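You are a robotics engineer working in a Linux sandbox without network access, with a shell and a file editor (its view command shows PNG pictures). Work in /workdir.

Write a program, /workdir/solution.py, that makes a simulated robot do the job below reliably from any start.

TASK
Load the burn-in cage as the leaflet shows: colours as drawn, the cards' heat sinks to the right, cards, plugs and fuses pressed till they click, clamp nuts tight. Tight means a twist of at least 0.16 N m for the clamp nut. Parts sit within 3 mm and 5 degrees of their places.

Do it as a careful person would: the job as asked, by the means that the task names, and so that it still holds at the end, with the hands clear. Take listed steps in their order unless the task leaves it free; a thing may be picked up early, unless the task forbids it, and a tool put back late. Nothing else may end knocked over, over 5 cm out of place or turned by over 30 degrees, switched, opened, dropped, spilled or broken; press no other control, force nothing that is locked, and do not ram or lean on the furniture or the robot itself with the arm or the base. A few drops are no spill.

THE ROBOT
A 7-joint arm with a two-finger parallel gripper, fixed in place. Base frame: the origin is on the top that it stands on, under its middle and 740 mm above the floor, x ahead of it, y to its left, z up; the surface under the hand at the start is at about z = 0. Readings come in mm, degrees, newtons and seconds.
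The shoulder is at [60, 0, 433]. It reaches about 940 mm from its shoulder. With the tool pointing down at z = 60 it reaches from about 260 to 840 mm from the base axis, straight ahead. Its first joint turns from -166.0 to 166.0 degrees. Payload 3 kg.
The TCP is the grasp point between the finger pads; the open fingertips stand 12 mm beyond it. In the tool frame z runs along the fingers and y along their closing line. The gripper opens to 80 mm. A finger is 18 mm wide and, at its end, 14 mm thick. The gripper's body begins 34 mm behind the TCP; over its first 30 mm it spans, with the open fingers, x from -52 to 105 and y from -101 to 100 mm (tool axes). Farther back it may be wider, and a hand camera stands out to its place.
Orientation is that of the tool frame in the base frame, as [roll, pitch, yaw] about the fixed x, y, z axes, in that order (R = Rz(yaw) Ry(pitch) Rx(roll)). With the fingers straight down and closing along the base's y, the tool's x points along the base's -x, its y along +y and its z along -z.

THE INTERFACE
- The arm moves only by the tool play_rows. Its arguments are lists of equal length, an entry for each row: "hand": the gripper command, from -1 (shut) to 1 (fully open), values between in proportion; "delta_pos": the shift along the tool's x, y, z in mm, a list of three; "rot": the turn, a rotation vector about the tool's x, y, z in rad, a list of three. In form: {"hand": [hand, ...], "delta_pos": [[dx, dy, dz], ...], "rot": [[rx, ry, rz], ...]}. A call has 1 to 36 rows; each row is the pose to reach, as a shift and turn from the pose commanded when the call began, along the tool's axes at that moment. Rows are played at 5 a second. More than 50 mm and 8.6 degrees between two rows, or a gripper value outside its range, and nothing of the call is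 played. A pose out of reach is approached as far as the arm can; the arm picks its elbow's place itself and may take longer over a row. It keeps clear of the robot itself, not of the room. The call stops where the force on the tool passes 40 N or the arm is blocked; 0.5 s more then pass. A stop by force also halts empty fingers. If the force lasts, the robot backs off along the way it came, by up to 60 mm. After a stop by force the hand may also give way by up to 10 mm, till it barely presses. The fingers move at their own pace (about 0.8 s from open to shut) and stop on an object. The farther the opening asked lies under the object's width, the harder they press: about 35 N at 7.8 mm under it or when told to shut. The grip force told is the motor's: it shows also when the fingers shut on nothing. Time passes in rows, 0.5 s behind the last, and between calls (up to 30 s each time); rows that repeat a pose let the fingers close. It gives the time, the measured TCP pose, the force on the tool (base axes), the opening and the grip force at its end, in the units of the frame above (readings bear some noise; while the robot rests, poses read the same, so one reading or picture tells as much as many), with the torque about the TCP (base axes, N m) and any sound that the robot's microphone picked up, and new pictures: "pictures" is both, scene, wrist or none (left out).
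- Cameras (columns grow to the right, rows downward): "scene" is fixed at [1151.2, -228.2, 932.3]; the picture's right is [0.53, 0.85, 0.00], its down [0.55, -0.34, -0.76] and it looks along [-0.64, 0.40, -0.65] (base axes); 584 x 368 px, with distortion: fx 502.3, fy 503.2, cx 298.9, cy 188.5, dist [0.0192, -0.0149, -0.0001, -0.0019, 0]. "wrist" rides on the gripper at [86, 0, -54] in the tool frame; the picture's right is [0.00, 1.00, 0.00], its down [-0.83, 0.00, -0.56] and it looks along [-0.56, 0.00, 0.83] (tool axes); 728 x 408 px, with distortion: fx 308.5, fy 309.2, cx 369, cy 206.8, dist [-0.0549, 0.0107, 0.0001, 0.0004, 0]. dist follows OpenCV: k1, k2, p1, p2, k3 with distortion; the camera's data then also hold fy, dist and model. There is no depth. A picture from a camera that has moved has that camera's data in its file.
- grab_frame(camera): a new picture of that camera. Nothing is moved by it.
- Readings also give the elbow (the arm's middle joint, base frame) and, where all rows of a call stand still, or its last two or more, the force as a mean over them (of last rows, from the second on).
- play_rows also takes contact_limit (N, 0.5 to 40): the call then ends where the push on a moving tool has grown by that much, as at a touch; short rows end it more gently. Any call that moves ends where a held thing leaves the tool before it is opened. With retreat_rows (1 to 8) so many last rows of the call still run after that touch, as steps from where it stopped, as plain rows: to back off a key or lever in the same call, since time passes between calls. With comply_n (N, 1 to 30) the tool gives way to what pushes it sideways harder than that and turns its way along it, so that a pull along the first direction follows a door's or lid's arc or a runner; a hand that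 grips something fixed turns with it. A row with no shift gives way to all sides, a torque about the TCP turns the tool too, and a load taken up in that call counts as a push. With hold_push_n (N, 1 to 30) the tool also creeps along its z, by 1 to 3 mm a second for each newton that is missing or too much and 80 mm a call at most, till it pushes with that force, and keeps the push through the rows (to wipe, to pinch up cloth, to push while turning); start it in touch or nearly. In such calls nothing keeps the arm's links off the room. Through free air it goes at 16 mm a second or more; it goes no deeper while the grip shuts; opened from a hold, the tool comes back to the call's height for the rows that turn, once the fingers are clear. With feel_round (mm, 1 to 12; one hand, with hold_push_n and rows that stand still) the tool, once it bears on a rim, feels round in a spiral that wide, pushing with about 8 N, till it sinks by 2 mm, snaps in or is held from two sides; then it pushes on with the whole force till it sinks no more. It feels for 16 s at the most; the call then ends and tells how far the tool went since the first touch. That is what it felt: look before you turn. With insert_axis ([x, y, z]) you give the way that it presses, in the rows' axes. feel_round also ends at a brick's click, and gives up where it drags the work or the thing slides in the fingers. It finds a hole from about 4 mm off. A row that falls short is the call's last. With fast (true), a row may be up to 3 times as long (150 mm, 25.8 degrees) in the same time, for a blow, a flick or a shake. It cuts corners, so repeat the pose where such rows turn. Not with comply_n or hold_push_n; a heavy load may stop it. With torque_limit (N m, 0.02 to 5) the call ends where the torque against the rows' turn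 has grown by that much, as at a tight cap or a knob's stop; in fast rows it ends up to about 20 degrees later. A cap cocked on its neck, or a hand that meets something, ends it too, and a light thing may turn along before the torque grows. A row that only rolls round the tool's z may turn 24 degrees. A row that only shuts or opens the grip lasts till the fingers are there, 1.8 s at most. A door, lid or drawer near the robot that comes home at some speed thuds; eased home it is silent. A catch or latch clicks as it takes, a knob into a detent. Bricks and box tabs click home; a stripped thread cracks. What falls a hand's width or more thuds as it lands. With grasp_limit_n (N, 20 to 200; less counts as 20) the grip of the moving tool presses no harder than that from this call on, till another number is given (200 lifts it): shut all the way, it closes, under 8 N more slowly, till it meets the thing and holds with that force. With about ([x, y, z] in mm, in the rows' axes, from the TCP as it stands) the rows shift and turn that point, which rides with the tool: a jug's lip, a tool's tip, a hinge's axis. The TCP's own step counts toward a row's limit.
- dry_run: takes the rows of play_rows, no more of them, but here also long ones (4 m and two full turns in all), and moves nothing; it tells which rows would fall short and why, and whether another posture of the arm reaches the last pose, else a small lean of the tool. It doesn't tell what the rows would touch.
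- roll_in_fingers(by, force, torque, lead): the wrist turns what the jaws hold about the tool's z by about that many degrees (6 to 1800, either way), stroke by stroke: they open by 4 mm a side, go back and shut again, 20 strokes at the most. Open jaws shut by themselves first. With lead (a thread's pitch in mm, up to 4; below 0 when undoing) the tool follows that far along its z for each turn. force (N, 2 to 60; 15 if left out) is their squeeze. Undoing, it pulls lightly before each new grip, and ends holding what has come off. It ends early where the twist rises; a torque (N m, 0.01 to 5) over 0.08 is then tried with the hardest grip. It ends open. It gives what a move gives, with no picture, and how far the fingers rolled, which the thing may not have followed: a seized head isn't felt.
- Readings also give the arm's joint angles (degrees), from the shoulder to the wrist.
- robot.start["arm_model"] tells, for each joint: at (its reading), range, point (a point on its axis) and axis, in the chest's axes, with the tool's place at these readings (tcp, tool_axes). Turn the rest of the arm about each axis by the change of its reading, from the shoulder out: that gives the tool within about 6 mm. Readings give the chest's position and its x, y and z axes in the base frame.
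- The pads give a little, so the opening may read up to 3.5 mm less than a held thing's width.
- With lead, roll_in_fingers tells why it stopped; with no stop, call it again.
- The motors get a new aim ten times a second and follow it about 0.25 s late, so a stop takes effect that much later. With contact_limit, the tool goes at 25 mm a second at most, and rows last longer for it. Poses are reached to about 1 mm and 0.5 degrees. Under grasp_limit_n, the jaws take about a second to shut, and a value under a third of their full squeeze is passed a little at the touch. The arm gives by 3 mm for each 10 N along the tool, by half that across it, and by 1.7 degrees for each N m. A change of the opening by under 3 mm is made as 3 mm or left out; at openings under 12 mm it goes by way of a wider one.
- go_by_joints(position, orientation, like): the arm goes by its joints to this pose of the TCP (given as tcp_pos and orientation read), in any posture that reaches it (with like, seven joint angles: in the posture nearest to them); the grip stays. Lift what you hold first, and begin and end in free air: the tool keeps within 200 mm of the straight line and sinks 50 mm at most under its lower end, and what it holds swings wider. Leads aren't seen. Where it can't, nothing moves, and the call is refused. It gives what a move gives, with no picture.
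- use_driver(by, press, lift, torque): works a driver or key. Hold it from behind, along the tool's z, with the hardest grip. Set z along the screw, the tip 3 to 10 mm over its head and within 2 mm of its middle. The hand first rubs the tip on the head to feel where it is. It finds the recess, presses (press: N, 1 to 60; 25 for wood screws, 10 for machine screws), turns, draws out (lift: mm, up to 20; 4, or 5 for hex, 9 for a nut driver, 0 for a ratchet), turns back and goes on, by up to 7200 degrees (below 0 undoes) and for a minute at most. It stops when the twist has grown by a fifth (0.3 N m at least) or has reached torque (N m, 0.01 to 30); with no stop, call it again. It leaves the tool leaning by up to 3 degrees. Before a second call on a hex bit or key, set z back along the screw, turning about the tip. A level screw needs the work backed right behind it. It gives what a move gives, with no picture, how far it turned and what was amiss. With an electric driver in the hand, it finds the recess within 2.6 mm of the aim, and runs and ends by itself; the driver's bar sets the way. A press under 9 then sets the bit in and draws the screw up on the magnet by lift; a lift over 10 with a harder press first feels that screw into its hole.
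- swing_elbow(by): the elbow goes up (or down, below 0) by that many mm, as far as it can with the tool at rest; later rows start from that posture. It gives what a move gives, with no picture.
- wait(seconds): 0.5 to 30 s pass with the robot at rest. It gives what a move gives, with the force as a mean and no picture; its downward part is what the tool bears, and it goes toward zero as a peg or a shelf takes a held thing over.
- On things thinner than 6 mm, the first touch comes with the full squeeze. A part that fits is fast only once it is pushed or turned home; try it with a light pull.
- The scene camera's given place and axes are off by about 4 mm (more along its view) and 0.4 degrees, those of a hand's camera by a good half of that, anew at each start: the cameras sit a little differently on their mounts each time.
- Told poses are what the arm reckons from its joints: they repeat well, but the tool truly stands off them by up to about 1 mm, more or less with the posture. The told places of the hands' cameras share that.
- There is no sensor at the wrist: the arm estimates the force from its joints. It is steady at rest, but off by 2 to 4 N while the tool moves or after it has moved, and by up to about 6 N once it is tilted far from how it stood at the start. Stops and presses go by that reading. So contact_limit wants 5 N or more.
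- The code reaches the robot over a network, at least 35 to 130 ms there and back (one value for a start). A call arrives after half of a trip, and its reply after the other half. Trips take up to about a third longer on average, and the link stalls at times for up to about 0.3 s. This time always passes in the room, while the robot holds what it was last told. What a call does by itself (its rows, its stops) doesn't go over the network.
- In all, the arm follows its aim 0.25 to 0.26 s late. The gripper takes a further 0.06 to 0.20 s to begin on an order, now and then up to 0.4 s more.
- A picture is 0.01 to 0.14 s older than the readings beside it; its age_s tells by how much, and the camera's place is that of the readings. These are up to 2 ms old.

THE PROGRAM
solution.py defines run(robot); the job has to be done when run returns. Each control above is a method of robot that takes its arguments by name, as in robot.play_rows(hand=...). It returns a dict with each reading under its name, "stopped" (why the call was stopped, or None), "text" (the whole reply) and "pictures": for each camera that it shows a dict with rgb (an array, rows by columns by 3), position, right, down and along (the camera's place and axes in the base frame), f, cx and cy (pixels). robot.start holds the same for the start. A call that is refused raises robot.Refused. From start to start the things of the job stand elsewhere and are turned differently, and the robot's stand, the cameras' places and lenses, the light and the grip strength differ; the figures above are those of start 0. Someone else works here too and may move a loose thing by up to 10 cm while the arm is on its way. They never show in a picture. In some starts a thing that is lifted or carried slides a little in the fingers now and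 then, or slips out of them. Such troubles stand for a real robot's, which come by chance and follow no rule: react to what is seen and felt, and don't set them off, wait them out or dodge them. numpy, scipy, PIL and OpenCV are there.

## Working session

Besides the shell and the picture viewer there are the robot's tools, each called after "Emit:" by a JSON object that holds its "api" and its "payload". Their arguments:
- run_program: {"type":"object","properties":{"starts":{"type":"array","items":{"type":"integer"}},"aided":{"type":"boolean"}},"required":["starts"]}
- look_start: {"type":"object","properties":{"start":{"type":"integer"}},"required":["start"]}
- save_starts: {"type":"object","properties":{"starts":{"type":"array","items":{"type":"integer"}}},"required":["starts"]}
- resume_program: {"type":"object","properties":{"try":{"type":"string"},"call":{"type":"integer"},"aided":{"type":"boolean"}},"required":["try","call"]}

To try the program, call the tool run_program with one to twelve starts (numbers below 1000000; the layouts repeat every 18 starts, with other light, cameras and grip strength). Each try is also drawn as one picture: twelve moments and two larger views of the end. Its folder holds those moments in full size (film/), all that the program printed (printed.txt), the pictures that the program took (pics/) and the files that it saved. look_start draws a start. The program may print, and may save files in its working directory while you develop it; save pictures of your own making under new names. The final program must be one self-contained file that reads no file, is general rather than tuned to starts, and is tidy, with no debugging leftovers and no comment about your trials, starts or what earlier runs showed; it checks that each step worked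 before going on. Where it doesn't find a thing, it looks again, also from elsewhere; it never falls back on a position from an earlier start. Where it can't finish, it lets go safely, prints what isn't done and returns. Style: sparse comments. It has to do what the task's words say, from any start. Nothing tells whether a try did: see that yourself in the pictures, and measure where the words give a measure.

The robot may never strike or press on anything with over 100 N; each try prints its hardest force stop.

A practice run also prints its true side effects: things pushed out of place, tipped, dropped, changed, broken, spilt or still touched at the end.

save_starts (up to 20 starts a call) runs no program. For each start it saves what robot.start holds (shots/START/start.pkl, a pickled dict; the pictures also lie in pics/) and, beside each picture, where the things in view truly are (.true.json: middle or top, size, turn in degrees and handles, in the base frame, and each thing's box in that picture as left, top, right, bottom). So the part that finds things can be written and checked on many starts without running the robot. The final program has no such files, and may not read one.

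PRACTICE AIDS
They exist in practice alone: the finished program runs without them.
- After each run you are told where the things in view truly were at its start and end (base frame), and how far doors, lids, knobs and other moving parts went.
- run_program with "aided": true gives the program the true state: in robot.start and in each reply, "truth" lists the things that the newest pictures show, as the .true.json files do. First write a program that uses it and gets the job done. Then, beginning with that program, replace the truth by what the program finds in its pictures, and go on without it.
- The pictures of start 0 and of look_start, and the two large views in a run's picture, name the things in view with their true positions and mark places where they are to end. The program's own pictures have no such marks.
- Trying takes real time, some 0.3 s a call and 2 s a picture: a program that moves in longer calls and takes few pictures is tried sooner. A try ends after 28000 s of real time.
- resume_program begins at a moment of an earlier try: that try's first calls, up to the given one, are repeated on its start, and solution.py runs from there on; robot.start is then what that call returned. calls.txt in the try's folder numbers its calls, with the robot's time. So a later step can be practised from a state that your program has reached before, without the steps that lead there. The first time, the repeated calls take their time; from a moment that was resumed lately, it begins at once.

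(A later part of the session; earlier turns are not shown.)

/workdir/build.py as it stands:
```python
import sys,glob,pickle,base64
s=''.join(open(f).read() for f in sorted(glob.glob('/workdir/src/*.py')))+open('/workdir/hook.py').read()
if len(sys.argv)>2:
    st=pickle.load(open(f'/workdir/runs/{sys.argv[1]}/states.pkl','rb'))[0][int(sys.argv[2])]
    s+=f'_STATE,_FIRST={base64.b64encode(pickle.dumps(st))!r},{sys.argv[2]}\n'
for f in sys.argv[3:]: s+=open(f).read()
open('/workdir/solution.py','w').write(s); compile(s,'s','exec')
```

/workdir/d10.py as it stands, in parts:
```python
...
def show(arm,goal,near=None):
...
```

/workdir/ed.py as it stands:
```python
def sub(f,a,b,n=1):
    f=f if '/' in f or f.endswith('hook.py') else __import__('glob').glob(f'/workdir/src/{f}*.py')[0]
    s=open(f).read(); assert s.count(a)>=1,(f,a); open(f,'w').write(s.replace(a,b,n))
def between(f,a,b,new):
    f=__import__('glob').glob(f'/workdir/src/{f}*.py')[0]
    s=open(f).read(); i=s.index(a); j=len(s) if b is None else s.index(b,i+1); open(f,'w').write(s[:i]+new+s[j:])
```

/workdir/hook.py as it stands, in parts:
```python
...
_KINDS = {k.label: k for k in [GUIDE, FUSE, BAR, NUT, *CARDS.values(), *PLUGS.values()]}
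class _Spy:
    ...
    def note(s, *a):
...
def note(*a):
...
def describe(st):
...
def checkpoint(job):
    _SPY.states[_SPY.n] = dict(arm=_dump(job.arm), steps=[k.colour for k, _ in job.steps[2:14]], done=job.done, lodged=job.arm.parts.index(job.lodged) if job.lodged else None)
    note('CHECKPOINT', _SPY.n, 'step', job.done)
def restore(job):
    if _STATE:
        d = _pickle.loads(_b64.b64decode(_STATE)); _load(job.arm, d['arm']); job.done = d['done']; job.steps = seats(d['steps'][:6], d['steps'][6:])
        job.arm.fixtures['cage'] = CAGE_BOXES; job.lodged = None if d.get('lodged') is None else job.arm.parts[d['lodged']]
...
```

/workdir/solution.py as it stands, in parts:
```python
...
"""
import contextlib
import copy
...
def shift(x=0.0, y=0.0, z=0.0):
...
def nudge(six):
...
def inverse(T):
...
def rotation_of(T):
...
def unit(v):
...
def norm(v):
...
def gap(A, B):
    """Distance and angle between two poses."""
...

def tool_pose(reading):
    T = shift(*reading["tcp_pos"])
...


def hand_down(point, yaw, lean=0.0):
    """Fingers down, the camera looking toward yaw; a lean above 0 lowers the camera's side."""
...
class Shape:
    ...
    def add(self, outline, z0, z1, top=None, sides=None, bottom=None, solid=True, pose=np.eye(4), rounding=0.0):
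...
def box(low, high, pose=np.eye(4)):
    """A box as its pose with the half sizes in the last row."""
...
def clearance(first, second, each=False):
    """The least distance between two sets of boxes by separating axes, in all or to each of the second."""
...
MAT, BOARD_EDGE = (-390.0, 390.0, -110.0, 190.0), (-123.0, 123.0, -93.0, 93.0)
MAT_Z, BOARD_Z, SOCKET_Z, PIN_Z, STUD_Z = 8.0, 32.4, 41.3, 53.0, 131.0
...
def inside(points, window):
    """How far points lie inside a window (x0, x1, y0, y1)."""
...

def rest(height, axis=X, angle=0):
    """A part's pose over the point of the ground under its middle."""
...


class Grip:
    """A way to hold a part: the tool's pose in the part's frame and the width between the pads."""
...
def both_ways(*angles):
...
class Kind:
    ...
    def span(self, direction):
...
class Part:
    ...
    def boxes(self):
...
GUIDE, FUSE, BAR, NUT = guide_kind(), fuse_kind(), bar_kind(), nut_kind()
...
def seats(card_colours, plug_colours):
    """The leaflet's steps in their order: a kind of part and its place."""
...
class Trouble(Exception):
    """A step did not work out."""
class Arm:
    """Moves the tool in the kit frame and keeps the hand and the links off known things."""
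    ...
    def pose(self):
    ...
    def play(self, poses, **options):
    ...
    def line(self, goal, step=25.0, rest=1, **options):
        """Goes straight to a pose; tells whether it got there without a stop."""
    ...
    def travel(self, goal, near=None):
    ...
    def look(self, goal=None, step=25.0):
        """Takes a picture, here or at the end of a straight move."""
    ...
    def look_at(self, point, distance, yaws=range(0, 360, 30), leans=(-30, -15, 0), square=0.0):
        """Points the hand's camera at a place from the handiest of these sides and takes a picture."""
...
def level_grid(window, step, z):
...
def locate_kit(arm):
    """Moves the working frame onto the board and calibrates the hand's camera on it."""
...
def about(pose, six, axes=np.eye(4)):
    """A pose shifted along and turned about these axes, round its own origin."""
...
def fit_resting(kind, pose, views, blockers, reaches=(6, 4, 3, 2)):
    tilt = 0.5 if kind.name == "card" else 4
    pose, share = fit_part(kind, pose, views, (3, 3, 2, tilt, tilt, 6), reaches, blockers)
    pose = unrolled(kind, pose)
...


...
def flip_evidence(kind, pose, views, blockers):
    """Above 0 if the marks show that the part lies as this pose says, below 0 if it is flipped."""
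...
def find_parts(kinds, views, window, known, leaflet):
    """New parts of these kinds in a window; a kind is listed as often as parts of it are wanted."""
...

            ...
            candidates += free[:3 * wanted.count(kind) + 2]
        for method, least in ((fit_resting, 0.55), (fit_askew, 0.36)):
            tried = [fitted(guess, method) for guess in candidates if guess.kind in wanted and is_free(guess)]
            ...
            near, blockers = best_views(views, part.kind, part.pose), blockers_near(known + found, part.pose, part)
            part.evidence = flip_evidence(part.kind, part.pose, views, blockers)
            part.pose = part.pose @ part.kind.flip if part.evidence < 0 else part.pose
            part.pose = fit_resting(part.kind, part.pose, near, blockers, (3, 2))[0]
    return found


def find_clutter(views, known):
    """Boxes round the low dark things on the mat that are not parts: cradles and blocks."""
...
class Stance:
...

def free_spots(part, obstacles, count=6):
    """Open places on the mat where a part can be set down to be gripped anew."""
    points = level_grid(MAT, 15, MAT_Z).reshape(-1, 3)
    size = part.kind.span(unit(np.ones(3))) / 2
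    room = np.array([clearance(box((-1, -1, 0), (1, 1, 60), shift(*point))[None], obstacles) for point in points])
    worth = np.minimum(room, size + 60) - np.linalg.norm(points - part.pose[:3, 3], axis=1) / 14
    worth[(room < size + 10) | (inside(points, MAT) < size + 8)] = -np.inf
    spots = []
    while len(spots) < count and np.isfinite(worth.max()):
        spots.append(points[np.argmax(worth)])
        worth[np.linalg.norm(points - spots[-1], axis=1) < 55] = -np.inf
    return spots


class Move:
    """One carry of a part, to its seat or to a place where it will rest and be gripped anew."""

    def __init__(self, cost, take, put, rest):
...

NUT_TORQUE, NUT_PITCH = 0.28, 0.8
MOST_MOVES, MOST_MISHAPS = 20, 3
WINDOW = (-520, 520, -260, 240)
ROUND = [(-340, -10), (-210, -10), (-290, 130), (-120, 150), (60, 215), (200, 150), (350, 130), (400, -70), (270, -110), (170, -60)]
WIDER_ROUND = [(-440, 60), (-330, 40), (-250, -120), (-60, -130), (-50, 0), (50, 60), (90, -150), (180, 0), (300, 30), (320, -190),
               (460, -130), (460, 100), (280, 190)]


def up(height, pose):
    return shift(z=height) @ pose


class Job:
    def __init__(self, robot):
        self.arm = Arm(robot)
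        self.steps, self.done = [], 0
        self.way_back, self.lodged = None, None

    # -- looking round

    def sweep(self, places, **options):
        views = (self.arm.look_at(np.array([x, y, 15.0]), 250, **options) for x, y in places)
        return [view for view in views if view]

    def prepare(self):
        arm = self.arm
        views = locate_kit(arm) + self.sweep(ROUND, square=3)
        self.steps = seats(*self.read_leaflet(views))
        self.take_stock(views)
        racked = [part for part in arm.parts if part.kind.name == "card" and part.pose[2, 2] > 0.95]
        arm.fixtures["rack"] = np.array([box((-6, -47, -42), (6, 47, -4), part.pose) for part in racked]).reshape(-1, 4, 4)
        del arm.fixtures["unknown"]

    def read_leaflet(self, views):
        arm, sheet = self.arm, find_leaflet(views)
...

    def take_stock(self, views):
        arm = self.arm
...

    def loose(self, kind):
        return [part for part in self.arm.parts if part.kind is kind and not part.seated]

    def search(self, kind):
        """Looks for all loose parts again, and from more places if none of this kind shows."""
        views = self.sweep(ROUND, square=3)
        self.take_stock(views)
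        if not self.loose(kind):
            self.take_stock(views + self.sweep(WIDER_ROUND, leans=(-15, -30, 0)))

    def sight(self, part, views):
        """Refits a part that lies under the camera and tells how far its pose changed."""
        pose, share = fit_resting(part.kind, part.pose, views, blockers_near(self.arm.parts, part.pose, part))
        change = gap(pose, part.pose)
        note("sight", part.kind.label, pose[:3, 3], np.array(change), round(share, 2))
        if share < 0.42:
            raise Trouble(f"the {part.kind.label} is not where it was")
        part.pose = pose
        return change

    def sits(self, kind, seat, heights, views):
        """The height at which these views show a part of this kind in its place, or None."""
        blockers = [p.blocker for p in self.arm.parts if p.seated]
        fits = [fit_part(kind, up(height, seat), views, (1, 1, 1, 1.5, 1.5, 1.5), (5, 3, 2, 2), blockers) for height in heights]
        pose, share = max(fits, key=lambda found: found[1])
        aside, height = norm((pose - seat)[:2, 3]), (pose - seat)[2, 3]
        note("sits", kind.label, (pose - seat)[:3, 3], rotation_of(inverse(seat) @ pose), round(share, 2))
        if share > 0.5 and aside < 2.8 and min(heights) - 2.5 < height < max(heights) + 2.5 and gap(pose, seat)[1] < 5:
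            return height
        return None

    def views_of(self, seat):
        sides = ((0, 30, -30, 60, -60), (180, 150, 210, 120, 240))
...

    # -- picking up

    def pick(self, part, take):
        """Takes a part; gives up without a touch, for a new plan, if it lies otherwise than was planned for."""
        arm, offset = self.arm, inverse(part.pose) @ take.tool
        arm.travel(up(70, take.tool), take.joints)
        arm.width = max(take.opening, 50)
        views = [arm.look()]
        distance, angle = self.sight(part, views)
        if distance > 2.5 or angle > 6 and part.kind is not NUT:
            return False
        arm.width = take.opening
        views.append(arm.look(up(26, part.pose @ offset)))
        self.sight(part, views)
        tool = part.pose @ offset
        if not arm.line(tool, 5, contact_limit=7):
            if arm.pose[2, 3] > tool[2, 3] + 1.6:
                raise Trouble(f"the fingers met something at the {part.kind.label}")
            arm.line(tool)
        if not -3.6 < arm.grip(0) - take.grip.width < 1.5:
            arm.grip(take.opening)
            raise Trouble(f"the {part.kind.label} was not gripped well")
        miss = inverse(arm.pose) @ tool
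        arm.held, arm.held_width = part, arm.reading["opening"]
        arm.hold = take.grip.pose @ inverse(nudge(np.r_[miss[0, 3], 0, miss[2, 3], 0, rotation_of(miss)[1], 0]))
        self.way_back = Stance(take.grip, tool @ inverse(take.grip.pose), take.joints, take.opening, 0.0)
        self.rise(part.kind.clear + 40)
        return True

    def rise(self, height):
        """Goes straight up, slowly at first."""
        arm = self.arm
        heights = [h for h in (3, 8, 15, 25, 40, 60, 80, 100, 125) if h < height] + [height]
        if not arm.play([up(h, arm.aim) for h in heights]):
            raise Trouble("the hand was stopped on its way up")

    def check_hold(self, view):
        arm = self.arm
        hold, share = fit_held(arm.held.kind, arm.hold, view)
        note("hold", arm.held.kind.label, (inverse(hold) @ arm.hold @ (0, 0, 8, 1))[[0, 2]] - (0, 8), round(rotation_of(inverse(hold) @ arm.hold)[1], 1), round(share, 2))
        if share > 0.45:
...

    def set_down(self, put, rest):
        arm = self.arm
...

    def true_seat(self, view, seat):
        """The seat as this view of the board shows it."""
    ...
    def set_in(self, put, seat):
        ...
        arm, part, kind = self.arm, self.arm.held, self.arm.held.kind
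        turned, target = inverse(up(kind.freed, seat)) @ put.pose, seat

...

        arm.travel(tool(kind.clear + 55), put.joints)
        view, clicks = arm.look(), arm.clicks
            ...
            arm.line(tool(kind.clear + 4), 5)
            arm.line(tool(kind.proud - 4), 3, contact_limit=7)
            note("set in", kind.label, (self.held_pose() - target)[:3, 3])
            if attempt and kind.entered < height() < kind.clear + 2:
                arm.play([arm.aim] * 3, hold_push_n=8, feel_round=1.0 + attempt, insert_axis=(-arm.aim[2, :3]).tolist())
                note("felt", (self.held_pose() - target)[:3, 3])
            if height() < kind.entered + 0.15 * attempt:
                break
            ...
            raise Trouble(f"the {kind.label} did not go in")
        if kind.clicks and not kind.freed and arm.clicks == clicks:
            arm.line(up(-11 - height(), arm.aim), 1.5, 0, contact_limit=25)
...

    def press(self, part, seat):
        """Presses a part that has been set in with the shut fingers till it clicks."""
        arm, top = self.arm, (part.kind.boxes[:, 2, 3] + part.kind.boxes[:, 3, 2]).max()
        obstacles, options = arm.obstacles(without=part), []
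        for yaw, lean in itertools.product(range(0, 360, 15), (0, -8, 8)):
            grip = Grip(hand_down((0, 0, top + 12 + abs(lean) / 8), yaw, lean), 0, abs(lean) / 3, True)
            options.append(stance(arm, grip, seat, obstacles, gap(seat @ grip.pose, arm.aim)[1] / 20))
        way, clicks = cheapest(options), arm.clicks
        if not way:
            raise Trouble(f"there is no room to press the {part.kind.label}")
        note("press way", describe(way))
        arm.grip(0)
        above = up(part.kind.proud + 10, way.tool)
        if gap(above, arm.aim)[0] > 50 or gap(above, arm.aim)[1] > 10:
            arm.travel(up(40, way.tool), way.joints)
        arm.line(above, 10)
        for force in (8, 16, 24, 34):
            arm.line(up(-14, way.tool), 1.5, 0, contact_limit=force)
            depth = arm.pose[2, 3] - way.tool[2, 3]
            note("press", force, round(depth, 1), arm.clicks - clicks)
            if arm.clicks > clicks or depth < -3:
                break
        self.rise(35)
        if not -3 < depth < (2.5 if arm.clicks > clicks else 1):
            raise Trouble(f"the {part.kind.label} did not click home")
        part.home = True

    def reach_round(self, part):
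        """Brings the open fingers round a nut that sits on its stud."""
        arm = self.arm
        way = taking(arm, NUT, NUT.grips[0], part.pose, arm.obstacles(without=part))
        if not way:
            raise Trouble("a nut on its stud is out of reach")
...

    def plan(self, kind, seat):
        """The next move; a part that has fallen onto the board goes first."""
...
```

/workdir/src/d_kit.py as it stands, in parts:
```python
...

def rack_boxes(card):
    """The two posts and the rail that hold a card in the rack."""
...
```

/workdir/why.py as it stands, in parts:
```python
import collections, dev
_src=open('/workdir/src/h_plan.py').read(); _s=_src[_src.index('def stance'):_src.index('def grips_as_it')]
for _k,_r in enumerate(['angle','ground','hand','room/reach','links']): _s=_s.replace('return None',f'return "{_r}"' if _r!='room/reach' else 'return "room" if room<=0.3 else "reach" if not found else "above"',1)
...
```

```bash
cd /workdir && python3 - <<'E'
from ed import *
sub('a','import contextlib','import collections\nimport contextlib')
between('h','def free_spots','class Move','''def free_spots(part, obstacles, count=6):
    """Open places on the mat, or on the table just in front of it, where a part can be set down."""
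    size = part.kind.span(unit(np.ones(3))) / 2
    points = level_grid(MAT, 15, MAT_Z).reshape(-1, 3)
    front = np.array([(x, MAT[2] - size - 15, 0) for x in np.arange(MAT[0], MAT[1], 30)])
    points = np.vstack([points[inside(points, MAT) > size + 8], front])
    room = np.array([clearance(box((-1, -1, 0), (1, 1, 60), shift(*point))[None], obstacles) for point in points])
    worth = np.minimum(room, size + 60) - np.linalg.norm(points - part.pose[:3, 3], axis=1) / 14 + 3 * points[:, 2]
    worth[room < size + 10] = -np.inf
    spots = []
    while len(spots) < count and np.isfinite(worth.max()):
        spots.append(points[np.argmax(worth)])
        worth[np.linalg.norm(points - spots[-1], axis=1) < max(55, 2 * size)] = -np.inf
    return spots


''')
sub('g1','''    tilt = 0.5 if kind.name == "card" else 4
''','''    tilt = 0.5 if kind.name == "card" and pose[2, 2] > 0.995 else 4
''')
sub('g1','''        for method, least in ((fit_resting, 0.55), (fit_askew, 0.36)):''','''        for method, least in ((fit_resting, 0.55), (fit_resting, 0.4) if name == "card" else (fit_askew, 0.36)):''')
sub('g1','''            part.evidence = flip_evidence(part.kind, part.pose, views, blockers)
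            part.pose = part.pose @ part.kind.flip if part.evidence < 0 else part.pose
''','''            if flip_evidence(part.kind, part.pose, views, blockers) < 0:
                part.pose = part.pose @ part.kind.flip
''')
between('i','NUT_TORQUE,','    def read_leaflet','''NUT_TORQUE, NUT_PITCH = 0.28, 0.8
MOST_MOVES, MOST_MISHAPS = 20, 3
WINDOW = (-520, 520, -320, 240)
ROUND = [(-340, -10), (-210, -10), (-290, 130), (-120, 150), (60, 215), (200, 150), (350, 130), (400, -70), (270, -110), (170, -60)]
WIDER_ROUND = [(-440, 60), (-330, 40), (-400, -170), (-240, -170), (-70, -190), (-50, 0), (50, 60), (100, -190), (180, 0), (300, 30),
               (320, -210), (460, -130), (460, 100), (280, 190)]


class Job:
    def __init__(self, robot):
        self.arm = Arm(robot)
        self.todo = None
        self.way_back, self.lodged = None, None

    # -- looking round

    def sweep(self, places, **options):
        views = (self.arm.look_at(np.array([x, y, 15.0]), 250, **options) for x, y in places)
        return [view for view in views if view]

    def views_of(self, point, sides=(90, 270)):
        views = (self.arm.look_at(point, 230, side + np.array(both_ways(25, 50))) for side in sides)
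        return [view for view in views if view]

    def prepare(self):
        arm = self.arm
        views = locate_kit(arm) + self.sweep(ROUND, square=3)
        self.todo = seats(*self.read_leaflet(views))
        self.take_stock(views)
        stored = [part for part in arm.parts if not part.askew]
        arm.fixtures["holders"] = np.array([B for part in stored for B in holder_boxes(part)]).reshape(-1, 4, 4)
        del arm.fixtures["unknown"]

''')
between('d','def rack_boxes','def rest(height','''def holder_boxes(part):
    """The pins that a guide is kept on, or the posts and the rail that hold a card in the rack."""
    holders = {"guide": [((x - 3, -3, -25), (x + 3, 3, -4)) for x in (-104, 104)],
               "card": [((-6, 36 * s, -42), (6, 47 * s, -4)) for s in (1, -1)] + [((-4, -36, -42), (4, 36, -28))]}
    return [box(low, high, part.pose) for low, high in holders.get(part.kind.name, [])]


''')
between('i','    def take_stock','    def sight','''    def loose(self, kind):
        return [part for part in self.arm.parts if part.kind is kind and not part.seated]

    def missing(self):
        wanted = collections.Counter(kind for kind, _ in self.todo)
        return [kind for kind in wanted for _ in range(wanted[kind] - len(self.loose(kind)))]

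    def take_stock(self, views=None):
        """Finds all loose parts anew, and looks from more places if one of them does not show."""
        arm, views = self.arm, views or self.sweep(ROUND, square=3)
        arm.parts = [part for part in arm.parts if part.seated] + [self.lodged] * bool(self.lodged)
        for places in ([], WIDER_ROUND):
            if self.missing():
                views = views + self.sweep(places, leans=(-15, -30, 0))
                arm.parts += find_parts(self.missing(), views, WINDOW, arm.parts, arm.fixtures["leaflet"])
                for kind in self.missing():
                    arm.parts += self.find_fallen_card(kind, views) if kind.name == "card" else []
        arm.fixtures["clutter"] = find_clutter(views, arm.parts)
        note("stock", len(arm.parts), *[f"{p.kind.label[0] + p.kind.name[0]}{p.pose[:3, 3].round().astype(int).tolist()}{p.score:.2f}".replace(' ', '') for p in arm.parts if not p.seated])

    def find_fallen_card(self, kind, views):
        arm = self.arm
        for handle in Clues(kind, views, arm.parts, arm.fixtures).handles(WINDOW, 2):
            part = fit_fallen_card(kind, handle, views + self.views_of(handle, (90, 210, 330)), arm.parts, arm.fixtures)
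            note("fallen", kind.label, handle, part.pose[:3, 3], part.pose[2, :3], round(part.score, 2))
            if part.score > 0.55:
                return [part]
        return []

''')
between('i','    def views_of(self, seat)','    def check_hold','''    # -- picking up

    def pick(self, part, take):
        """Takes a part; gives up without a touch, for a new plan, if it lies otherwise than was planned for."""
        arm, offset = self.arm, inverse(part.pose) @ take.tool
        arm.travel(backed(arm.headroom(take.tool, take.joints, (70, 60)), take.tool), take.joints)
        arm.width = max(take.opening, 50)
        views = [arm.look()]
        distance, angle = self.sight(part, views)
        if distance > 2.5 or angle > 6 and part.kind is not NUT:
            return False
        arm.width = take.opening
        views.append(arm.look(backed(50 if part.askew else 26, part.pose @ offset)))
        self.sight(part, views)
        tool = part.pose @ offset
        arm.failures.append(tool)
        if not arm.line(tool, 5, contact_limit=7):
            if arm.pose[2, 3] > tool[2, 3] + 1.6:
                raise Trouble(f"the fingers met something at the {part.kind.label}")
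            arm.line(tool)
        if not max(take.grip.width - 3.6, 0.3) < arm.grip(0) < take.grip.width + 1.5:
            arm.grip(take.opening)
            raise Trouble(f"the {part.kind.label} was not gripped well")
        miss = inverse(arm.pose) @ tool
        arm.held, arm.held_width = part, arm.reading["opening"]
        arm.hold = take.grip.pose @ inverse(nudge(np.r_[miss[0, 3], 0, miss[2, 3], 0, rotation_of(miss)[1], 0]))
        back = Stance(take.grip, tool @ inverse(take.grip.pose), take.joints, take.opening, 0.0)
        self.way_back = None if part.askew else Move(0, None, back, back.pose)
        if part.askew and not arm.line(backed(30, arm.aim), 5, 0, contact_limit=18) and not arm.line(up(30, arm.aim), 5, 0, contact_limit=18):
            self.let_go(take.opening, self.held_pose())
            raise Trouble(f"the {part.kind.label} is stuck")
        self.rise(part.kind.clear + 40, part.kind.clear + 20)
        arm.failures.pop()
        return True

    def rise(self, height, least=None):
        """Goes straight up, slowly at first; as little as least will do where the arm is cramped."""
        arm = self.arm
        height = arm.headroom(arm.aim, arm.joints, np.linspace(least or height, height, 3))
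        heights = [h for h in (3, 8, 15, 25, 40, 60, 80, 100, 125) if h < height] + [height]
        if not arm.play([(up if arm.held else backed)(h, arm.aim) for h in heights]):
            raise Trouble("the hand was stopped on its way up")

''')
between('i','    def set_down','    def true_seat','''    def set_down(self, move, leeway=4.0):
        """Lowers the held part till it touches; a card that is let go on its edge then tips over."""
        arm, put = self.arm, move.put
        tipping = gap(put.pose, move.rest)[1] > 30 and arm.held.kind.name == "card"
        clear = 12 + arm.held.kind.clear * (move is self.way_back)
        height = arm.headroom(put.pose @ arm.hold, put.joints, (clear + 35, clear + 20))
        arm.travel(up(height, put.pose) @ arm.hold, put.joints)
        self.check_hold(arm.look())
        arm.line(up(clear, put.pose) @ arm.hold, 15, 0)
        for _ in range(2):
            arm.line(up(-2.5, put.pose) @ arm.hold, 2, contact_limit=5)
            landed = self.held_pose()
            note("set down", landed[:3, 3] - put.pose[:3, 3])
            if landed[2, 3] < put.pose[2, 3] + leeway + 8 * tipping:
                self.let_go(80 if tipping else put.opening, shift(*(landed - put.pose)[:2, 3]) @ move.rest)
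                return self.rise(60 if tipping else 45, 30)
        self.rise(clear + 20)
        raise Trouble("something lies where a part was to be set down")

''')
between('i','        turned, target = inverse(up(kind.freed','        def tool','''        release = put.pose[2, 3] - seat[2, 3]
        turned, target = inverse(up(release, seat)) @ put.pose, seat
        lowest, entered = (release, release + 2) if release > kind.proud + 1 else (kind.proud - 4, kind.entered)

''')
sub('i','''        arm.travel(tool(kind.clear + 55), put.joints)''','''        arm.travel(tool(arm.headroom(tool(0), put.joints, kind.clear + np.array([55, 40, 20]))), put.joints)
        arm.failures.append(put.tool)''')
sub('i','arm.line(tool(kind.proud - 4), 3','arm.line(tool(lowest), 3')
sub('i','if attempt and kind.entered < height()','if attempt and entered < height()')
sub('i','if height() < kind.entered + 0.15','if height() < entered + 0.15')
sub('i','''        if kind.clicks and not kind.freed and arm.clicks == clicks:''','''        arm.failures.pop()
        if kind.clicks and release < 1 and arm.clicks == clicks:''')
between('i','    def press','    def reach_round','''    def press(self, part, seat):
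        """Presses a part that has been set in with the shut fingers till it clicks."""
        arm, clicks, depth = self.arm, self.arm.clicks, np.inf
        top = (part.kind.boxes[:, 2, 3] + part.kind.boxes[:, 3, 2]).max()
        clear = max(part.kind.proud, (part.pose - seat)[2, 3]) + 10
        for spot in np.outer((0, -6, 6), X if part.kind is FUSE else Y):
            obstacles, options = arm.obstacles(without=part), []
            for yaw, lean in itertools.product(range(0, 360, 15), both_ways(8, 16)):
                grip = Grip(hand_down(spot + (top + 12 + abs(lean) / 8) * Z, yaw, lean), 0, abs(lean) / 3, True)
                options.append(stance(arm, grip, seat, obstacles, gap(seat @ grip.pose, arm.aim)[1] / 20))
            way = cheapest(options)
            if not way or arm.clicks > clicks:
                continue
            note("press way", describe(way))
            arm.grip(0)
            if np.any(np.array(gap(up(clear, way.tool), arm.aim)) > (50, 10)):
                arm.travel(up(clear + 25, way.tool), way.joints)
            arm.line(up(clear, way.tool), 10)
            for force in (10, 22, 35):
                arm.line(up(-15, way.tool), 1.5, 0, contact_limit=force)
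                depth = arm.pose[2, 3] - way.tool[2, 3]
                note("press", force, round(depth, 1), arm.clicks - clicks)
                if arm.clicks > clicks or depth < -3 or depth > part.kind.proud + 4 and force > 20:
                    break
            self.rise(35)
            if arm.clicks > clicks or not -3 < depth < part.kind.proud + 4:
                break
        if not -3 < depth < (2.5 if arm.clicks > clicks else 1):
            raise Trouble(f"the {part.kind.label} did not click home")
        part.home = True

''')
sub('i','if not way or arm.clicks > clicks:','if not way:')
between('i','    def plan(',None,'''    def plan(self):
        """The next move for one of the like steps that are due, which becomes the first; fallen parts go first."""
        for step in [step for step in self.todo if step[0].name == self.todo[0][0].name]:
            kind, seat = step
            parts = self.loose(kind)
            fallen = [p for p in parts if inside(p.pose[:3, 3], BOARD_EDGE) > -15 or kind.name == "card" and p.askew]
            for choice in (fallen, [p for p in parts if p not in fallen]):
                part, move = choose_move(self.arm, choice, seat)
                if move:
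                    note("move", kind.label, round(move.cost), describe(move.take), describe(move.put))
                    self.todo.sort(key=lambda other: other is not step)
                    return part, move
        raise Trouble(f"no {self.todo[0][0].label} was found within reach")

    def advance(self):
        """Makes one move toward a step's end and tells whether the step is done."""
        arm, part, self.lodged = self.arm, self.lodged, None
        if not part:
            part, move = self.plan()
            if not self.pick(part, move.take):
                return False
            if move.rest is not None:
                self.set_down(move)
                if part.kind.name == "card":
                    self.take_stock()
                return False
            self.set_in(move.put, self.todo[0][1])
        kind, seat = self.todo[0]
        if kind.clicks and not part.home:
            self.press(part, seat)
        if kind is NUT and not part.home:
            self.reach_round(part)
            self.tighten(part)
        part.pose = seat
        view = arm.look(up(arm.headroom(arm.aim, arm.joints, (45, 30, 15)), arm.aim))
        if self.sits(kind, seat, [0], [view]) is None and self.sits(kind, seat, [0], self.views_of(seat[:3, 3])) is None:
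            raise Trouble(f"the {kind.label} does not sit right")
        part.seated = True
        return True

    def put_away(self):
        """Sets the held part down where it was taken or else in a free place."""
        arm = self.arm
        moves = Planner(arm, arm.held, None).ways_to_lay_down(Grip(arm.hold, arm.held_width, 0, False))
        for move, leeway in zip([self.way_back] * bool(self.way_back) + moves, (4, 8, 15, 25)):
            with contextlib.suppress(Trouble):
                return self.set_down(move, leeway)
            if not arm.held or arm.slipped:
                break
        raise Trouble("a part could not be set down")

    def free_hand(self):
        """Rises with open fingers, after setting down what they still hold."""
        arm = self.arm
        arm.aim = arm.pose
        if arm.slipped:
            self.let_go(arm.held_width + 8, arm.held.pose)
        least = arm.held.kind.clear + 20 if arm.held and arm.pose[2, 3] < 160 else 20
        self.rise(np.clip(190 - arm.aim[2, 3], least, 90), least)
        if arm.held:
            self.put_away()
            self.rise(40, 10)
        arm.grip(80)

    def recover(self):
        """Finds out anew where the parts are; the one at work may be in its place already."""
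        kind, seat = self.todo[0]
        self.free_hand()
        height = self.sits(kind, seat, {0, kind.proud, *kind.releases}, self.views_of(seat[:3, 3]))
        self.lodged = None if height is None else Part(kind, up(height, seat))
        self.take_stock()

    def do_step(self):
        mishaps, troubled = 0, False
        for _ in range(MOST_MOVES):
            try:
                if troubled:
                    self.recover()
                troubled = False
                checkpoint(self)
                if self.advance():
                    return
            except Trouble as trouble:
                note("TROUBLE", trouble)
                mishaps, troubled = mishaps + 1, True
                if mishaps > MOST_MISHAPS:
                    raise
        raise Trouble(f"the {self.todo[0][0].label} could not be brought to its place")

    def work(self):
        if self.todo is None:
            self.prepare()
        while self.todo:
            self.do_step()
            del self.todo[0]


def run(robot):
    job = Job(robot)
    restore(job)
    try:
        job.work()
        print("The cage is loaded.")
    except Trouble as trouble:
        undone = ", ".join(kind.label for kind, _ in job.todo) if job.todo else "all steps"
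        print(f"Stopped because {trouble}. Not done: {undone}.")
    for _ in range(2):
        with contextlib.suppress(Trouble):
            return job.free_hand()
''')
sub('i','MOST_MISHAPS = 20, 3','MOST_MISHAPS = 20, 4')
sub('hook.py','''steps=[k.colour for k, _ in job.steps[2:14]], done=job.done,''','''todo=[(k.label, s) for k, s in job.todo],''')
sub('hook.py',"'step', job.done)","'step', 19 - len(job.todo))")
sub('hook.py','''job.done = d['done']; job.steps = seats(d['steps'][:6], d['steps'][6:])''','''job.todo = [(_KINDS[k], s) for k, s in d['todo']]''')
E
grep -n "freed\|self.steps\|self.done\|\.search(" src/*.py
cat > x_drop.py <<'E'
import os as _os
_ID = int(_os.getcwd().rsplit('start', 1)[1]); _rng = np.random.default_rng(_ID + _FIRST); _dropped = set()
_pick = Job.pick
def _pick2(self, part, take):
    ok = _pick(self, part, take); arm = self.arm
    if ok and part.kind.name == 'card' and len(self.todo) not in _dropped and len(self.todo) in (17, 15, 13):
        _dropped.add(len(self.todo)); far = _rng.choice((3, 6, 30))
        arm.line(about(arm.aim, np.r_[_rng.normal(0, far, 2), _rng.uniform(0, 15), _rng.normal(0, 2, 3)]))
        held, arm.held = arm.held, None; arm.grip(arm.held_width + 5); note('dropped', far); arm.held = held; arm.grip(0)
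    return ok
Job.pick = _pick2
_advance = Job.advance
def _adv(self):
    if len(self.todo) <= 11: raise SystemError('subset done')
    return _advance(self)
Job.advance = _adv
E
python3 build.py && cat x_drop.py >> solution.py && python3 -m pyflakes solution.py 2>&1 | head; sed -i 's/fx\[.pins.\]=.*/fx["pins"]=np.array([b for y in (96,152) for b in holder_boxes(Part(GUIDE,shift(-258,y,33)))])/' d14.py; (python3 d14.py 54 57 > v/o1.txt 2>&1 &) ; timeout 500 python3 d14.py 56 63 > v/o2.txt 2>&1; sleep 5; cat v/o1.txt v/o2.txt
```

```text
python3.13: No module named pyflakes
54 red card [-249.   -3.   45.] tilt 73 nx -0.7 3 s None
54 yellow card [-206.   -0.   58.] tilt 32 nx -0.31 6 s (20, '[-200, -21, 100] v35 c18 w2+10 $12', '[-16, 2, 106] v3 c0 w2+10 $7', False)
54 blue card [-255.   49.   57.] tilt 124 nx -0.47 3 s (62, '[-234, 37, 101] v28 c28 w2+10 $14', '[-256, 135, 99] v25 c-25 w2+10 $22', np.float64(1.0))
57 blue card [-341.  -33.   48.] tilt 90 nx 0.09 7 s (51, '[-354, -10, 90] v16 c5 w2+10 $7', '[-303, 120, 98] v16 c16 w2+10 $16', np.float64(1.0))
57 yellow card [-317.   34.   42.] tilt 38 nx 0.61 5 s (7, '[-341, 41, 77] v26 c-2 w40+10 $4', '[-14, 37, 117] v12 c0 w40+10 $3', False)
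57 red card [-105.  -74.   41.] tilt 96 nx -0.99 2 s None
56 yellow card [ -59. -234.    9.] tilt 94 nx -1.0 2 s None
56 red card [-72. -38.  50.] tilt 97 nx -0.99 4 s (45, '[-106, -64, 55] v15 c-2 w40+10 $3', '[-24, -187, 16] v12 c0 w40+10 $3', np.float64(-1.0))
56 blue card [-290.   -4.   41.] tilt 90 nx -0.57 4 s (58, '[-279, -39, 59] v37 c-35 w12+10 $18', '[-316, 151, 83] v14 c14 w12+10 $11', np.float64(1.0))
63 red card [-224.   34.   56.] tilt 42 nx -0.2 6 s (8, '[-218, 59, 90] v30 c-11 w12+10 $7', '[-16, 35, 117] v12 c0 w12+7 $2', False)
63 blue card [-252.    7.   46.] tilt 46 nx -0.6 5 s None
```

```bash
cd /workdir && cat > lint.py <<'E'
import ast, builtins, symtable, sys, re
src=open(sys.argv[1] if len(sys.argv)>1 else 'solution.py').read()
top=symtable.symtable(src,'s','exec'); G={s.get_name() for s in top.get_symbols() if s.is_assigned() or s.is_imported() or s.is_namespace()}
used=set()
def walk(t):
    for s in t.get_symbols():
        if s.is_referenced() and (s.is_global() or t is top):
            used.add(s.get_name())
            if s.get_name() not in G and not hasattr(builtins,s.get_name()): print('undefined',s.get_name(),'in',t.get_name())
        elif t.get_type()=='function' and s.is_local() and not s.is_referenced() and not s.is_parameter() and not s.get_name().startswith(('_','.')) and not any(s.get_name() in [x.get_name() for x in c.get_symbols()] for c in t.get_children()): print('unused',s.get_name(),'in',t.get_name())
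    for c in t.get_children(): walk(c)
walk(top); print('unused globals',[g for g in G-used if g[0]!='_'])
tree=ast.parse(src); defs={n.name for n in ast.walk(tree) if isinstance(n,ast.FunctionDef)}
attrs={n.attr for n in ast.walk(tree) if isinstance(n,ast.Attribute) and isinstance(n.ctx,ast.Store)}|defs
for n in ast.walk(tree):
    if isinstance(n,ast.Attribute) and isinstance(n.value,ast.Name) and n.value.id in('self','arm','part','kind','job','move','put','take','view','way','grip') and n.attr not in attrs: print('attr?',n.value.id,n.attr,n.lineno)
loads={n.attr for n in ast.walk(tree) if isinstance(n,ast.Attribute) and isinstance(n.ctx,ast.Load)}
print('unused attrs',[a for a in attrs-loads-G-used if a[0]!='_' and len(re.findall(r'\b'+a+r'\b',src))<2])
E
python3 lint.py
```

```text
unused half in hide_fingers
unused inset in outline
unused corners in misses
unused z6 in postures
unused both in grips
unused count in vote
unused error in state
unused heights in read_colours
unused slot in read_colours
unused yaw in guesses
unused typical in flip_evidence
unused fitted in find_parts
unused yaws in stops
unused rests in stops
unused blockers in sits
unused globals ['PIN_Z', 'card_kind', 'plug_kind']
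unused attrs []
```

Emit:
{"api": "run_program", "payload": {"starts": [72,73,74,86,81,83], "aided": true}}

```text
start 72: the program ran to its end; ended at 2276 s after 1250 calls; force stops 0; side effects: none; picture: runs/014_start72/film.png
truly, at the start (base frame, mm): card guide middle [-3.0, 383.0, 33.0], turned 0.0 degrees; card guide middle [-3.0, 439.0, 33.0], turned 180.0 degrees; hold-down bar middle [515.0, 357.0, 20.0], turned 0.0 degrees; red driver card middle [10.0, 305.0, 50.0], turned 0.0 degrees; red load plug middle [480.0, 215.0, 23.0], turned 0.0 degrees; blue driver card middle [-98.0, 305.0, 50.0], turned 0.0 degrees; blue load plug middle [530.0, 277.0, 23.0], turned 0.0 degrees; yellow driver card middle [46.0, 305.0, 50.0], turned 0.0 degrees; yellow load plug middle [436.0, 236.0, 16.0], turned 0.0 degrees; yellow driver card middle [-62.0, 305.0, 50.0], turned 0.0 degrees; yellow load plug middle [480.0, 277.0, 23.0], turned 0.0 degrees; red driver card middle [82.0, 305.0, 50.0], turned 0.0 degrees; red load plug middle [416.0, 282.0, 16.0], turned 19.0 degrees; blue driver card middle [-26.0, 305.0, 50.0], turned 0.0 degrees; blue load plug middle [495.0, 158.0, 8.0], turned -44.0 degrees; cartridge fuse middle [617.0, 158.0, 5.0], turned 50.0 degrees
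truly, at the end (base frame, mm): card guide middle [255.0, 366.0, 57.0], turned -180.0 degrees; card guide middle [255.0, 282.0, 57.0], turned 0.0 degrees; hold-down bar middle [515.0, 357.0, 20.0], turned 0.0 degrees; red driver card middle [176.0, 323.0, 74.0], turned 0.0 degrees; red load plug middle [480.0, 215.0, 23.0], turned 0.0 degrees; blue driver card middle [209.0, 325.0, 74.0], turned 0.0 degrees; blue load plug middle [530.0, 277.0, 23.0], turned 0.0 degrees; yellow driver card middle [308.0, 424.0, 48.0], turned -43.0 degrees; yellow load plug middle [436.0, 236.0, 16.0], turned -7.0 degrees; yellow driver card middle [241.0, 325.0, 74.0], turned 0.0 degrees; yellow load plug middle [480.0, 277.0, 23.0], turned 0.0 degrees; red driver card middle [305.0, 325.0, 74.0], turned 0.0 degrees; red load plug middle [416.0, 282.0, 16.0], turned 8.0 degrees; blue driver card middle [90.0, 323.0, 39.0], turned 154.0 degrees; blue load plug middle [495.0, 158.0, 8.0], turned -44.0 degrees; cartridge fuse middle [617.0, 158.0, 5.0], turned 50.0 degrees
! 87 the red card slipped out of the fingers
! 177 the blue card did not go in
! 179 a part could not be set down
! 287 the blue card is not where it was
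! 387 the blue card is not where it was
! 520 the yellow card slipped out of the fingers
! 636 the yellow card slipped out of the fingers
! 827 the blue card is not where it was
! 933 no blue card was found within reach
! 1038 no blue card was found within reach
! 1143 no blue card was found within reach
! 1248 no blue card was found within reach
Stopped because no blue card was found within reach. Not done: blue card, yellow card, red plug, blue plug, yellow plug, yellow plug, red plug, blue plug, fuse, fuse, bar, nut, nut.
calls 1250 cpu 503

start 73: the program ran to its end; ended at 2979 s after 1572 calls; force stops 0; side effects: none; picture: runs/014_start73/film.png
truly, at the start (base frame, mm): card guide middle [97.0, 383.0, 33.0], turned 0.0 degrees; card guide middle [97.0, 439.0, 33.0], turned -180.0 degrees; hold-down bar middle [615.0, 357.0, 20.0], turned 0.0 degrees; red driver card middle [110.0, 305.0, 50.0], turned 0.0 degrees; red load plug middle [585.0, 191.0, 16.0], turned -130.0 degrees; blue driver card middle [2.0, 305.0, 50.0], turned 0.0 degrees; blue load plug middle [643.0, 270.0, 16.0], turned -142.0 degrees; yellow driver card middle [146.0, 305.0, 50.0], turned 0.0 degrees; yellow load plug middle [542.0, 195.0, 16.0], turned 116.0 degrees; yellow driver card middle [38.0, 305.0, 50.0], turned 0.0 degrees; yellow load plug middle [594.0, 319.0, 16.0], turned -91.0 degrees; red driver card middle [182.0, 305.0, 50.0], turned 0.0 degrees; red load plug middle [530.0, 277.0, 23.0], turned 0.0 degrees; blue driver card middle [74.0, 305.0, 50.0], turned 0.0 degrees; blue load plug middle [630.0, 215.0, 23.0], turned 0.0 degrees; cartridge fuse middle [728.0, 186.0, 13.0], turned 132.0 degrees
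truly, at the end (base frame, mm): card guide middle [356.0, 367.0, 57.0], turned 180.0 degrees; card guide middle [355.0, 282.0, 57.0], turned 0.0 degrees; hold-down bar middle [615.0, 357.0, 20.0], turned 0.0 degrees; red driver card middle [276.0, 325.0, 74.0], turned 0.0 degrees; red load plug middle [585.0, 191.0, 16.0], turned -126.0 degrees; blue driver card middle [308.0, 324.0, 74.0], turned 0.0 degrees; blue load plug middle [643.0, 270.0, 16.0], turned -132.0 degrees; yellow driver card middle [373.0, 325.0, 74.0], turned 0.0 degrees; yellow load plug middle [542.0, 195.0, 16.0], turned 112.0 degrees; yellow driver card middle [341.0, 324.0, 74.0], turned 0.0 degrees; yellow load plug middle [594.0, 319.0, 16.0], turned -87.0 degrees; red driver card middle [245.0, 195.0, 44.0], turned 67.0 degrees; red load plug middle [530.0, 277.0, 23.0], turned 0.0 degrees; blue driver card middle [437.0, 325.0, 74.0], turned 0.0 degrees; blue load plug middle [630.0, 215.0, 23.0], turned 0.0 degrees; cartridge fuse middle [728.0, 186.0, 13.0], turned 132.0 degrees
! 142 the red card slipped out of the fingers
! 313 the yellow card slipped out of the fingers
! 470 the blue card slipped out of the fingers
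! 585 the fingers met something at the blue card
! 703 the fingers met something at the blue card
! 1039 the fingers met something at the blue card
! 1173 no red card was found within reach
! 1271 no red card was found within reach
! 1374 no red card was found within reach
! 1472 no red card was found within reach
! 1570 no red card was found within reach
Stopped because no red card was found within reach. Not done: red card, red plug, blue plug, yellow plug, yellow plug, red plug, blue plug, fuse, fuse, bar, nut, nut.
calls 1572 cpu 810

start 74: the program ran to its end; ended at 929 s after 434 calls; force stops 0; side effects: none; picture: runs/014_start74/film.png
truly, at the start (base frame, mm): card guide middle [753.0, 267.0, 33.0], turned -180.0 degrees; card guide middle [753.0, 211.0, 33.0], turned 0.0 degrees; hold-down bar middle [235.0, 293.0, 20.0], turned -180.0 degrees; red driver card middle [740.0, 345.0, 50.0], turned -180.0 degrees; red load plug middle [270.0, 435.0, 23.0], turned -180.0 degrees; blue driver card middle [848.0, 345.0, 50.0], turned -180.0 degrees; blue load plug middle [219.0, 327.0, 16.0], turned 160.0 degrees; yellow driver card middle [704.0, 345.0, 50.0], turned -180.0 degrees; yellow load plug middle [306.0, 486.0, 13.0], turned 90.0 degrees; yellow driver card middle [812.0, 345.0, 50.0], turned -180.0 degrees; yellow load plug middle [251.0, 350.0, 16.0], turned 169.0 degrees; red driver card middle [668.0, 345.0, 50.0], turned -180.0 degrees; red load plug middle [316.0, 330.0, 16.0], turned 116.0 degrees; blue driver card middle [776.0, 345.0, 50.0], turned -180.0 degrees; blue load plug middle [226.0, 456.0, 16.0], turned 52.0 degrees; cartridge fuse middle [85.0, 449.0, 5.0], turned 87.0 degrees
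truly, at the end (base frame, mm): card guide middle [495.0, 284.0, 57.0], turned 0.0 degrees; red driver card middle [575.0, 326.0, 75.0], turned -180.0 degrees; blue driver card middle [793.0, 408.0, 34.0], turned -90.0 degrees; yellow driver card middle [716.0, 335.0, 35.0], turned 90.0 degrees; yellow load plug middle [306.0, 486.0, 13.0], turned 90.0 degrees; yellow driver card middle [510.0, 327.0, 74.0], turned 180.0 degrees; red driver card middle [446.0, 327.0, 74.0], turned 180.0 degrees; blue driver card middle [542.0, 326.0, 74.0], turned -180.0 degrees; blue load plug middle [226.0, 456.0, 16.0], turned 57.0 degrees; cartridge fuse middle [85.0, 449.0, 5.0], turned 87.0 degrees; cartridge fuse middle [86.0, 392.0, 9.0], turned 178.0 degrees; cage base middle [495.0, 363.0, 69.0], turned -180.0 degrees; burn-in kit board middle [495.0, 323.0, 22.0], turned -180.0 degrees; cage leaflet middle [512.0, 21.0, 133.0], turned -178.0 degrees
! 88 the red card slipped out of the fingers
! 178 the yellow card slipped out of the fingers
! 257 the blue card slipped out of the fingers
! 303 no blue card was found within reach
! 346 no blue card was found within reach
! 389 no blue card was found within reach
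! 432 no blue card was found within reach
Stopped because no blue card was found within reach. Not done: blue card, yellow card, red plug, blue plug, yellow plug, yellow plug, red plug, blue plug, fuse, fuse, bar, nut, nut.
calls 434 cpu 242

start 86: the program ran to its end; ended at 1294 s after 627 calls; force stops 0; side effects: none; picture: runs/014_start86/film.png
truly, at the start (base frame, mm): card guide middle [703.0, 217.0, 33.0], turned 180.0 degrees; card guide middle [703.0, 161.0, 33.0], turned 0.0 degrees; hold-down bar middle [185.0, 243.0, 20.0], turned -180.0 degrees; red driver card middle [690.0, 295.0, 50.0], turned -180.0 degrees; red load plug middle [193.0, 381.0, 16.0], turned 63.0 degrees; blue driver card middle [798.0, 295.0, 50.0], turned -180.0 degrees; blue load plug middle [170.0, 323.0, 23.0], turned -180.0 degrees; yellow driver card middle [654.0, 295.0, 50.0], turned -180.0 degrees; yellow load plug middle [291.0, 372.0, 16.0], turned 77.0 degrees; yellow driver card middle [762.0, 295.0, 50.0], turned -180.0 degrees; yellow load plug middle [210.0, 300.0, 16.0], turned -166.0 degrees; red driver card middle [618.0, 295.0, 50.0], turned -180.0 degrees; red load plug middle [270.0, 323.0, 23.0], turned -180.0 degrees; blue driver card middle [726.0, 295.0, 50.0], turned -180.0 degrees; blue load plug middle [174.0, 433.0, 13.0], turned 90.0 degrees; cartridge fuse middle [143.0, 362.0, 13.0], turned 93.0 degrees
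truly, at the end (base frame, mm): card guide middle [445.0, 234.0, 57.0], turned 0.0 degrees; card guide middle [445.0, 319.0, 57.0], turned -180.0 degrees; hold-down bar middle [185.0, 243.0, 20.0], turned -180.0 degrees; red driver card middle [396.0, 277.0, 74.0], turned -180.0 degrees; red load plug middle [193.0, 381.0, 16.0], turned 70.0 degrees; blue driver card middle [364.0, 277.0, 74.0], turned 180.0 degrees; blue load plug middle [170.0, 323.0, 23.0], turned -180.0 degrees; yellow driver card middle [428.0, 277.0, 74.0], turned -180.0 degrees; yellow load plug middle [291.0, 372.0, 16.0], turned 83.0 degrees; yellow driver card middle [460.0, 277.0, 74.0], turned 180.0 degrees; yellow load plug middle [210.0, 300.0, 16.0], turned -178.0 degrees; red driver card middle [524.0, 277.0, 74.0], turned -180.0 degrees; red load plug middle [270.0, 323.0, 23.0], turned -180.0 degrees; blue driver card middle [492.0, 277.0, 74.0], turned 180.0 degrees; blue load plug middle [174.0, 434.0, 13.0], turned 90.0 degrees; cartridge fuse middle [143.0, 362.0, 13.0], turned 93.0 degrees
! 87 the red card slipped out of the fingers
! 207 the yellow card slipped out of the fingers
! 253 the yellow card slipped out of the fingers
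! 353 the red card slipped out of the fingers
! 396 the red card slipped out of the fingers
! 448 the red card has slid too far in the fingers
subset done

calls 627 cpu 320

start 81: the program ran to its end; ended at 970 s after 454 calls; force stops 0; side effects: none; picture: runs/014_start81/film.png
truly, at the start (base frame, mm): card guide middle [721.0, -344.0, 33.0], turned 135.0 degrees; card guide middle [682.0, -383.0, 33.0], turned -45.0 degrees; hold-down bar middle [373.0, 41.0, 20.0], turned 135.0 degrees; red driver card middle [767.0, -280.0, 50.0], turned 135.0 degrees; red load plug middle [487.0, 97.0, 16.0], turned 96.0 degrees; blue driver card middle [844.0, -356.0, 50.0], turned 135.0 degrees; blue load plug middle [419.0, 108.0, 23.0], turned 135.0 degrees; yellow driver card middle [742.0, -254.0, 50.0], turned 135.0 degrees; yellow load plug middle [523.0, 70.0, 16.0], turned 69.0 degrees; yellow driver card middle [818.0, -331.0, 50.0], turned 135.0 degrees; yellow load plug middle [455.0, 73.0, 23.0], turned 135.0 degrees; red driver card middle [717.0, -229.0, 50.0], turned 135.0 degrees; red load plug middle [490.0, 37.0, 23.0], turned 135.0 degrees; blue driver card middle [793.0, -305.0, 50.0], turned 135.0 degrees; blue load plug middle [465.0, 175.0, 16.0], turned -48.0 degrees; cartridge fuse middle [413.0, 245.0, 13.0], turned 49.0 degrees
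truly, at the end (base frame, mm): card guide middle [551.0, -150.0, 57.0], turned -45.0 degrees; card guide middle [611.0, -90.0, 57.0], turned 135.0 degrees; hold-down bar middle [373.0, 41.0, 20.0], turned 135.0 degrees; red driver card middle [772.0, -302.0, 59.0], turned 135.0 degrees; red load plug middle [487.0, 97.0, 16.0], turned 94.0 degrees; blue driver card middle [615.0, -152.0, 74.0], turned 135.0 degrees; blue load plug middle [419.0, 108.0, 23.0], turned 135.0 degrees; yellow driver card middle [716.0, -219.0, 31.0], turned 7.0 degrees; yellow load plug middle [523.0, 70.0, 16.0], turned 70.0 degrees; yellow driver card middle [591.0, -130.0, 74.0], turned 135.0 degrees; yellow load plug middle [455.0, 73.0, 23.0], turned 135.0 degrees; red driver card middle [636.0, -175.0, 74.0], turned 135.0 degrees; red load plug middle [490.0, 37.0, 23.0], turned 135.0 degrees; blue driver card middle [793.0, -306.0, 50.0], turned 135.0 degrees; blue load plug middle [465.0, 175.0, 16.0], turned -38.0 degrees; cartridge fuse middle [413.0, 245.0, 13.0], turned 49.0 degrees
! 86 the red card slipped out of the fingers
! 131 the red card slipped out of the fingers
! 218 the yellow card slipped out of the fingers
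! 280 no yellow card was found within reach
! 323 no yellow card was found within reach
! 366 no yellow card was found within reach
! 409 no yellow card was found within reach
! 452 no yellow card was found within reach
Stopped because no yellow card was found within reach. Not done: yellow card, red card, blue card, red plug, blue plug, yellow plug, yellow plug, red plug, blue plug, fuse, fuse, bar, nut, nut.
calls 454 cpu 298

start 83: the program ran to its end; ended at 1123 s after 595 calls; force stops 0; side effects: none; picture: runs/014_start83/film.png
truly, at the start (base frame, mm): card guide middle [269.0, 273.0, 33.0], turned -45.0 degrees; card guide middle [308.0, 313.0, 33.0], turned 135.0 degrees; hold-down bar middle [617.0, -112.0, 20.0], turned -45.0 degrees; red driver card middle [222.0, 209.0, 50.0], turned -45.0 degrees; red load plug middle [438.0, -212.0, 12.0], turned -135.0 degrees; blue driver card middle [146.0, 285.0, 50.0], turned -45.0 degrees; blue load plug middle [571.0, -179.0, 23.0], turned -45.0 degrees; yellow driver card middle [248.0, 183.0, 50.0], turned -45.0 degrees; yellow load plug middle [445.0, -151.0, 16.0], turned -8.0 degrees; yellow driver card middle [172.0, 260.0, 50.0], turned -45.0 degrees; yellow load plug middle [535.0, -143.0, 23.0], turned -45.0 degrees; red driver card middle [273.0, 158.0, 50.0], turned -45.0 degrees; red load plug middle [501.0, -76.0, 16.0], turned -87.0 degrees; blue driver card middle [197.0, 234.0, 50.0], turned -45.0 degrees; blue load plug middle [489.0, -265.0, 8.0], turned -56.0 degrees; cartridge fuse middle [646.0, -304.0, 5.0], turned 7.0 degrees
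truly, at the end (base frame, mm): card guide middle [440.0, 79.0, 57.0], turned 135.0 degrees; card guide middle [380.0, 19.0, 57.0], turned -45.0 degrees; hold-down bar middle [617.0, -112.0, 20.0], turned -45.0 degrees; red driver card middle [219.0, 170.0, 50.0], turned -45.0 degrees; red load plug middle [438.0, -212.0, 12.0], turned -135.0 degrees; blue driver card middle [377.0, 83.0, 74.0], turned -45.0 degrees; blue load plug middle [571.0, -179.0, 23.0], turned -45.0 degrees; yellow driver card middle [422.0, 36.0, 74.0], turned -45.0 degrees; yellow load plug middle [445.0, -151.0, 16.0], turned -24.0 degrees; yellow driver card middle [400.0, 60.0, 75.0], turned -46.0 degrees; yellow load plug middle [535.0, -143.0, 23.0], turned -45.0 degrees; red driver card middle [355.0, 105.0, 74.0], turned -45.0 degrees; red load plug middle [501.0, -76.0, 16.0], turned -89.0 degrees; blue driver card middle [468.0, -8.0, 74.0], turned -45.0 degrees; blue load plug middle [489.0, -265.0, 8.0], turned -56.0 degrees; cartridge fuse middle [646.0, -304.0, 5.0], turned 7.0 degrees
! 93 the red card slipped out of the fingers
! 241 the yellow card slipped out of the fingers
! 349 the red card slipped out of the fingers
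! 416 no red card was found within reach
! 459 no red card was found within reach
! 503 no red card was found within reach
! 547 no red card was found within reach
! 593 no red card was found within reach
Stopped because no red card was found within reach. Not done: red card, red plug, blue plug, yellow plug, yellow plug, red plug, blue plug, fuse, fuse, bar, nut, nut.
calls 595 cpu 270
```

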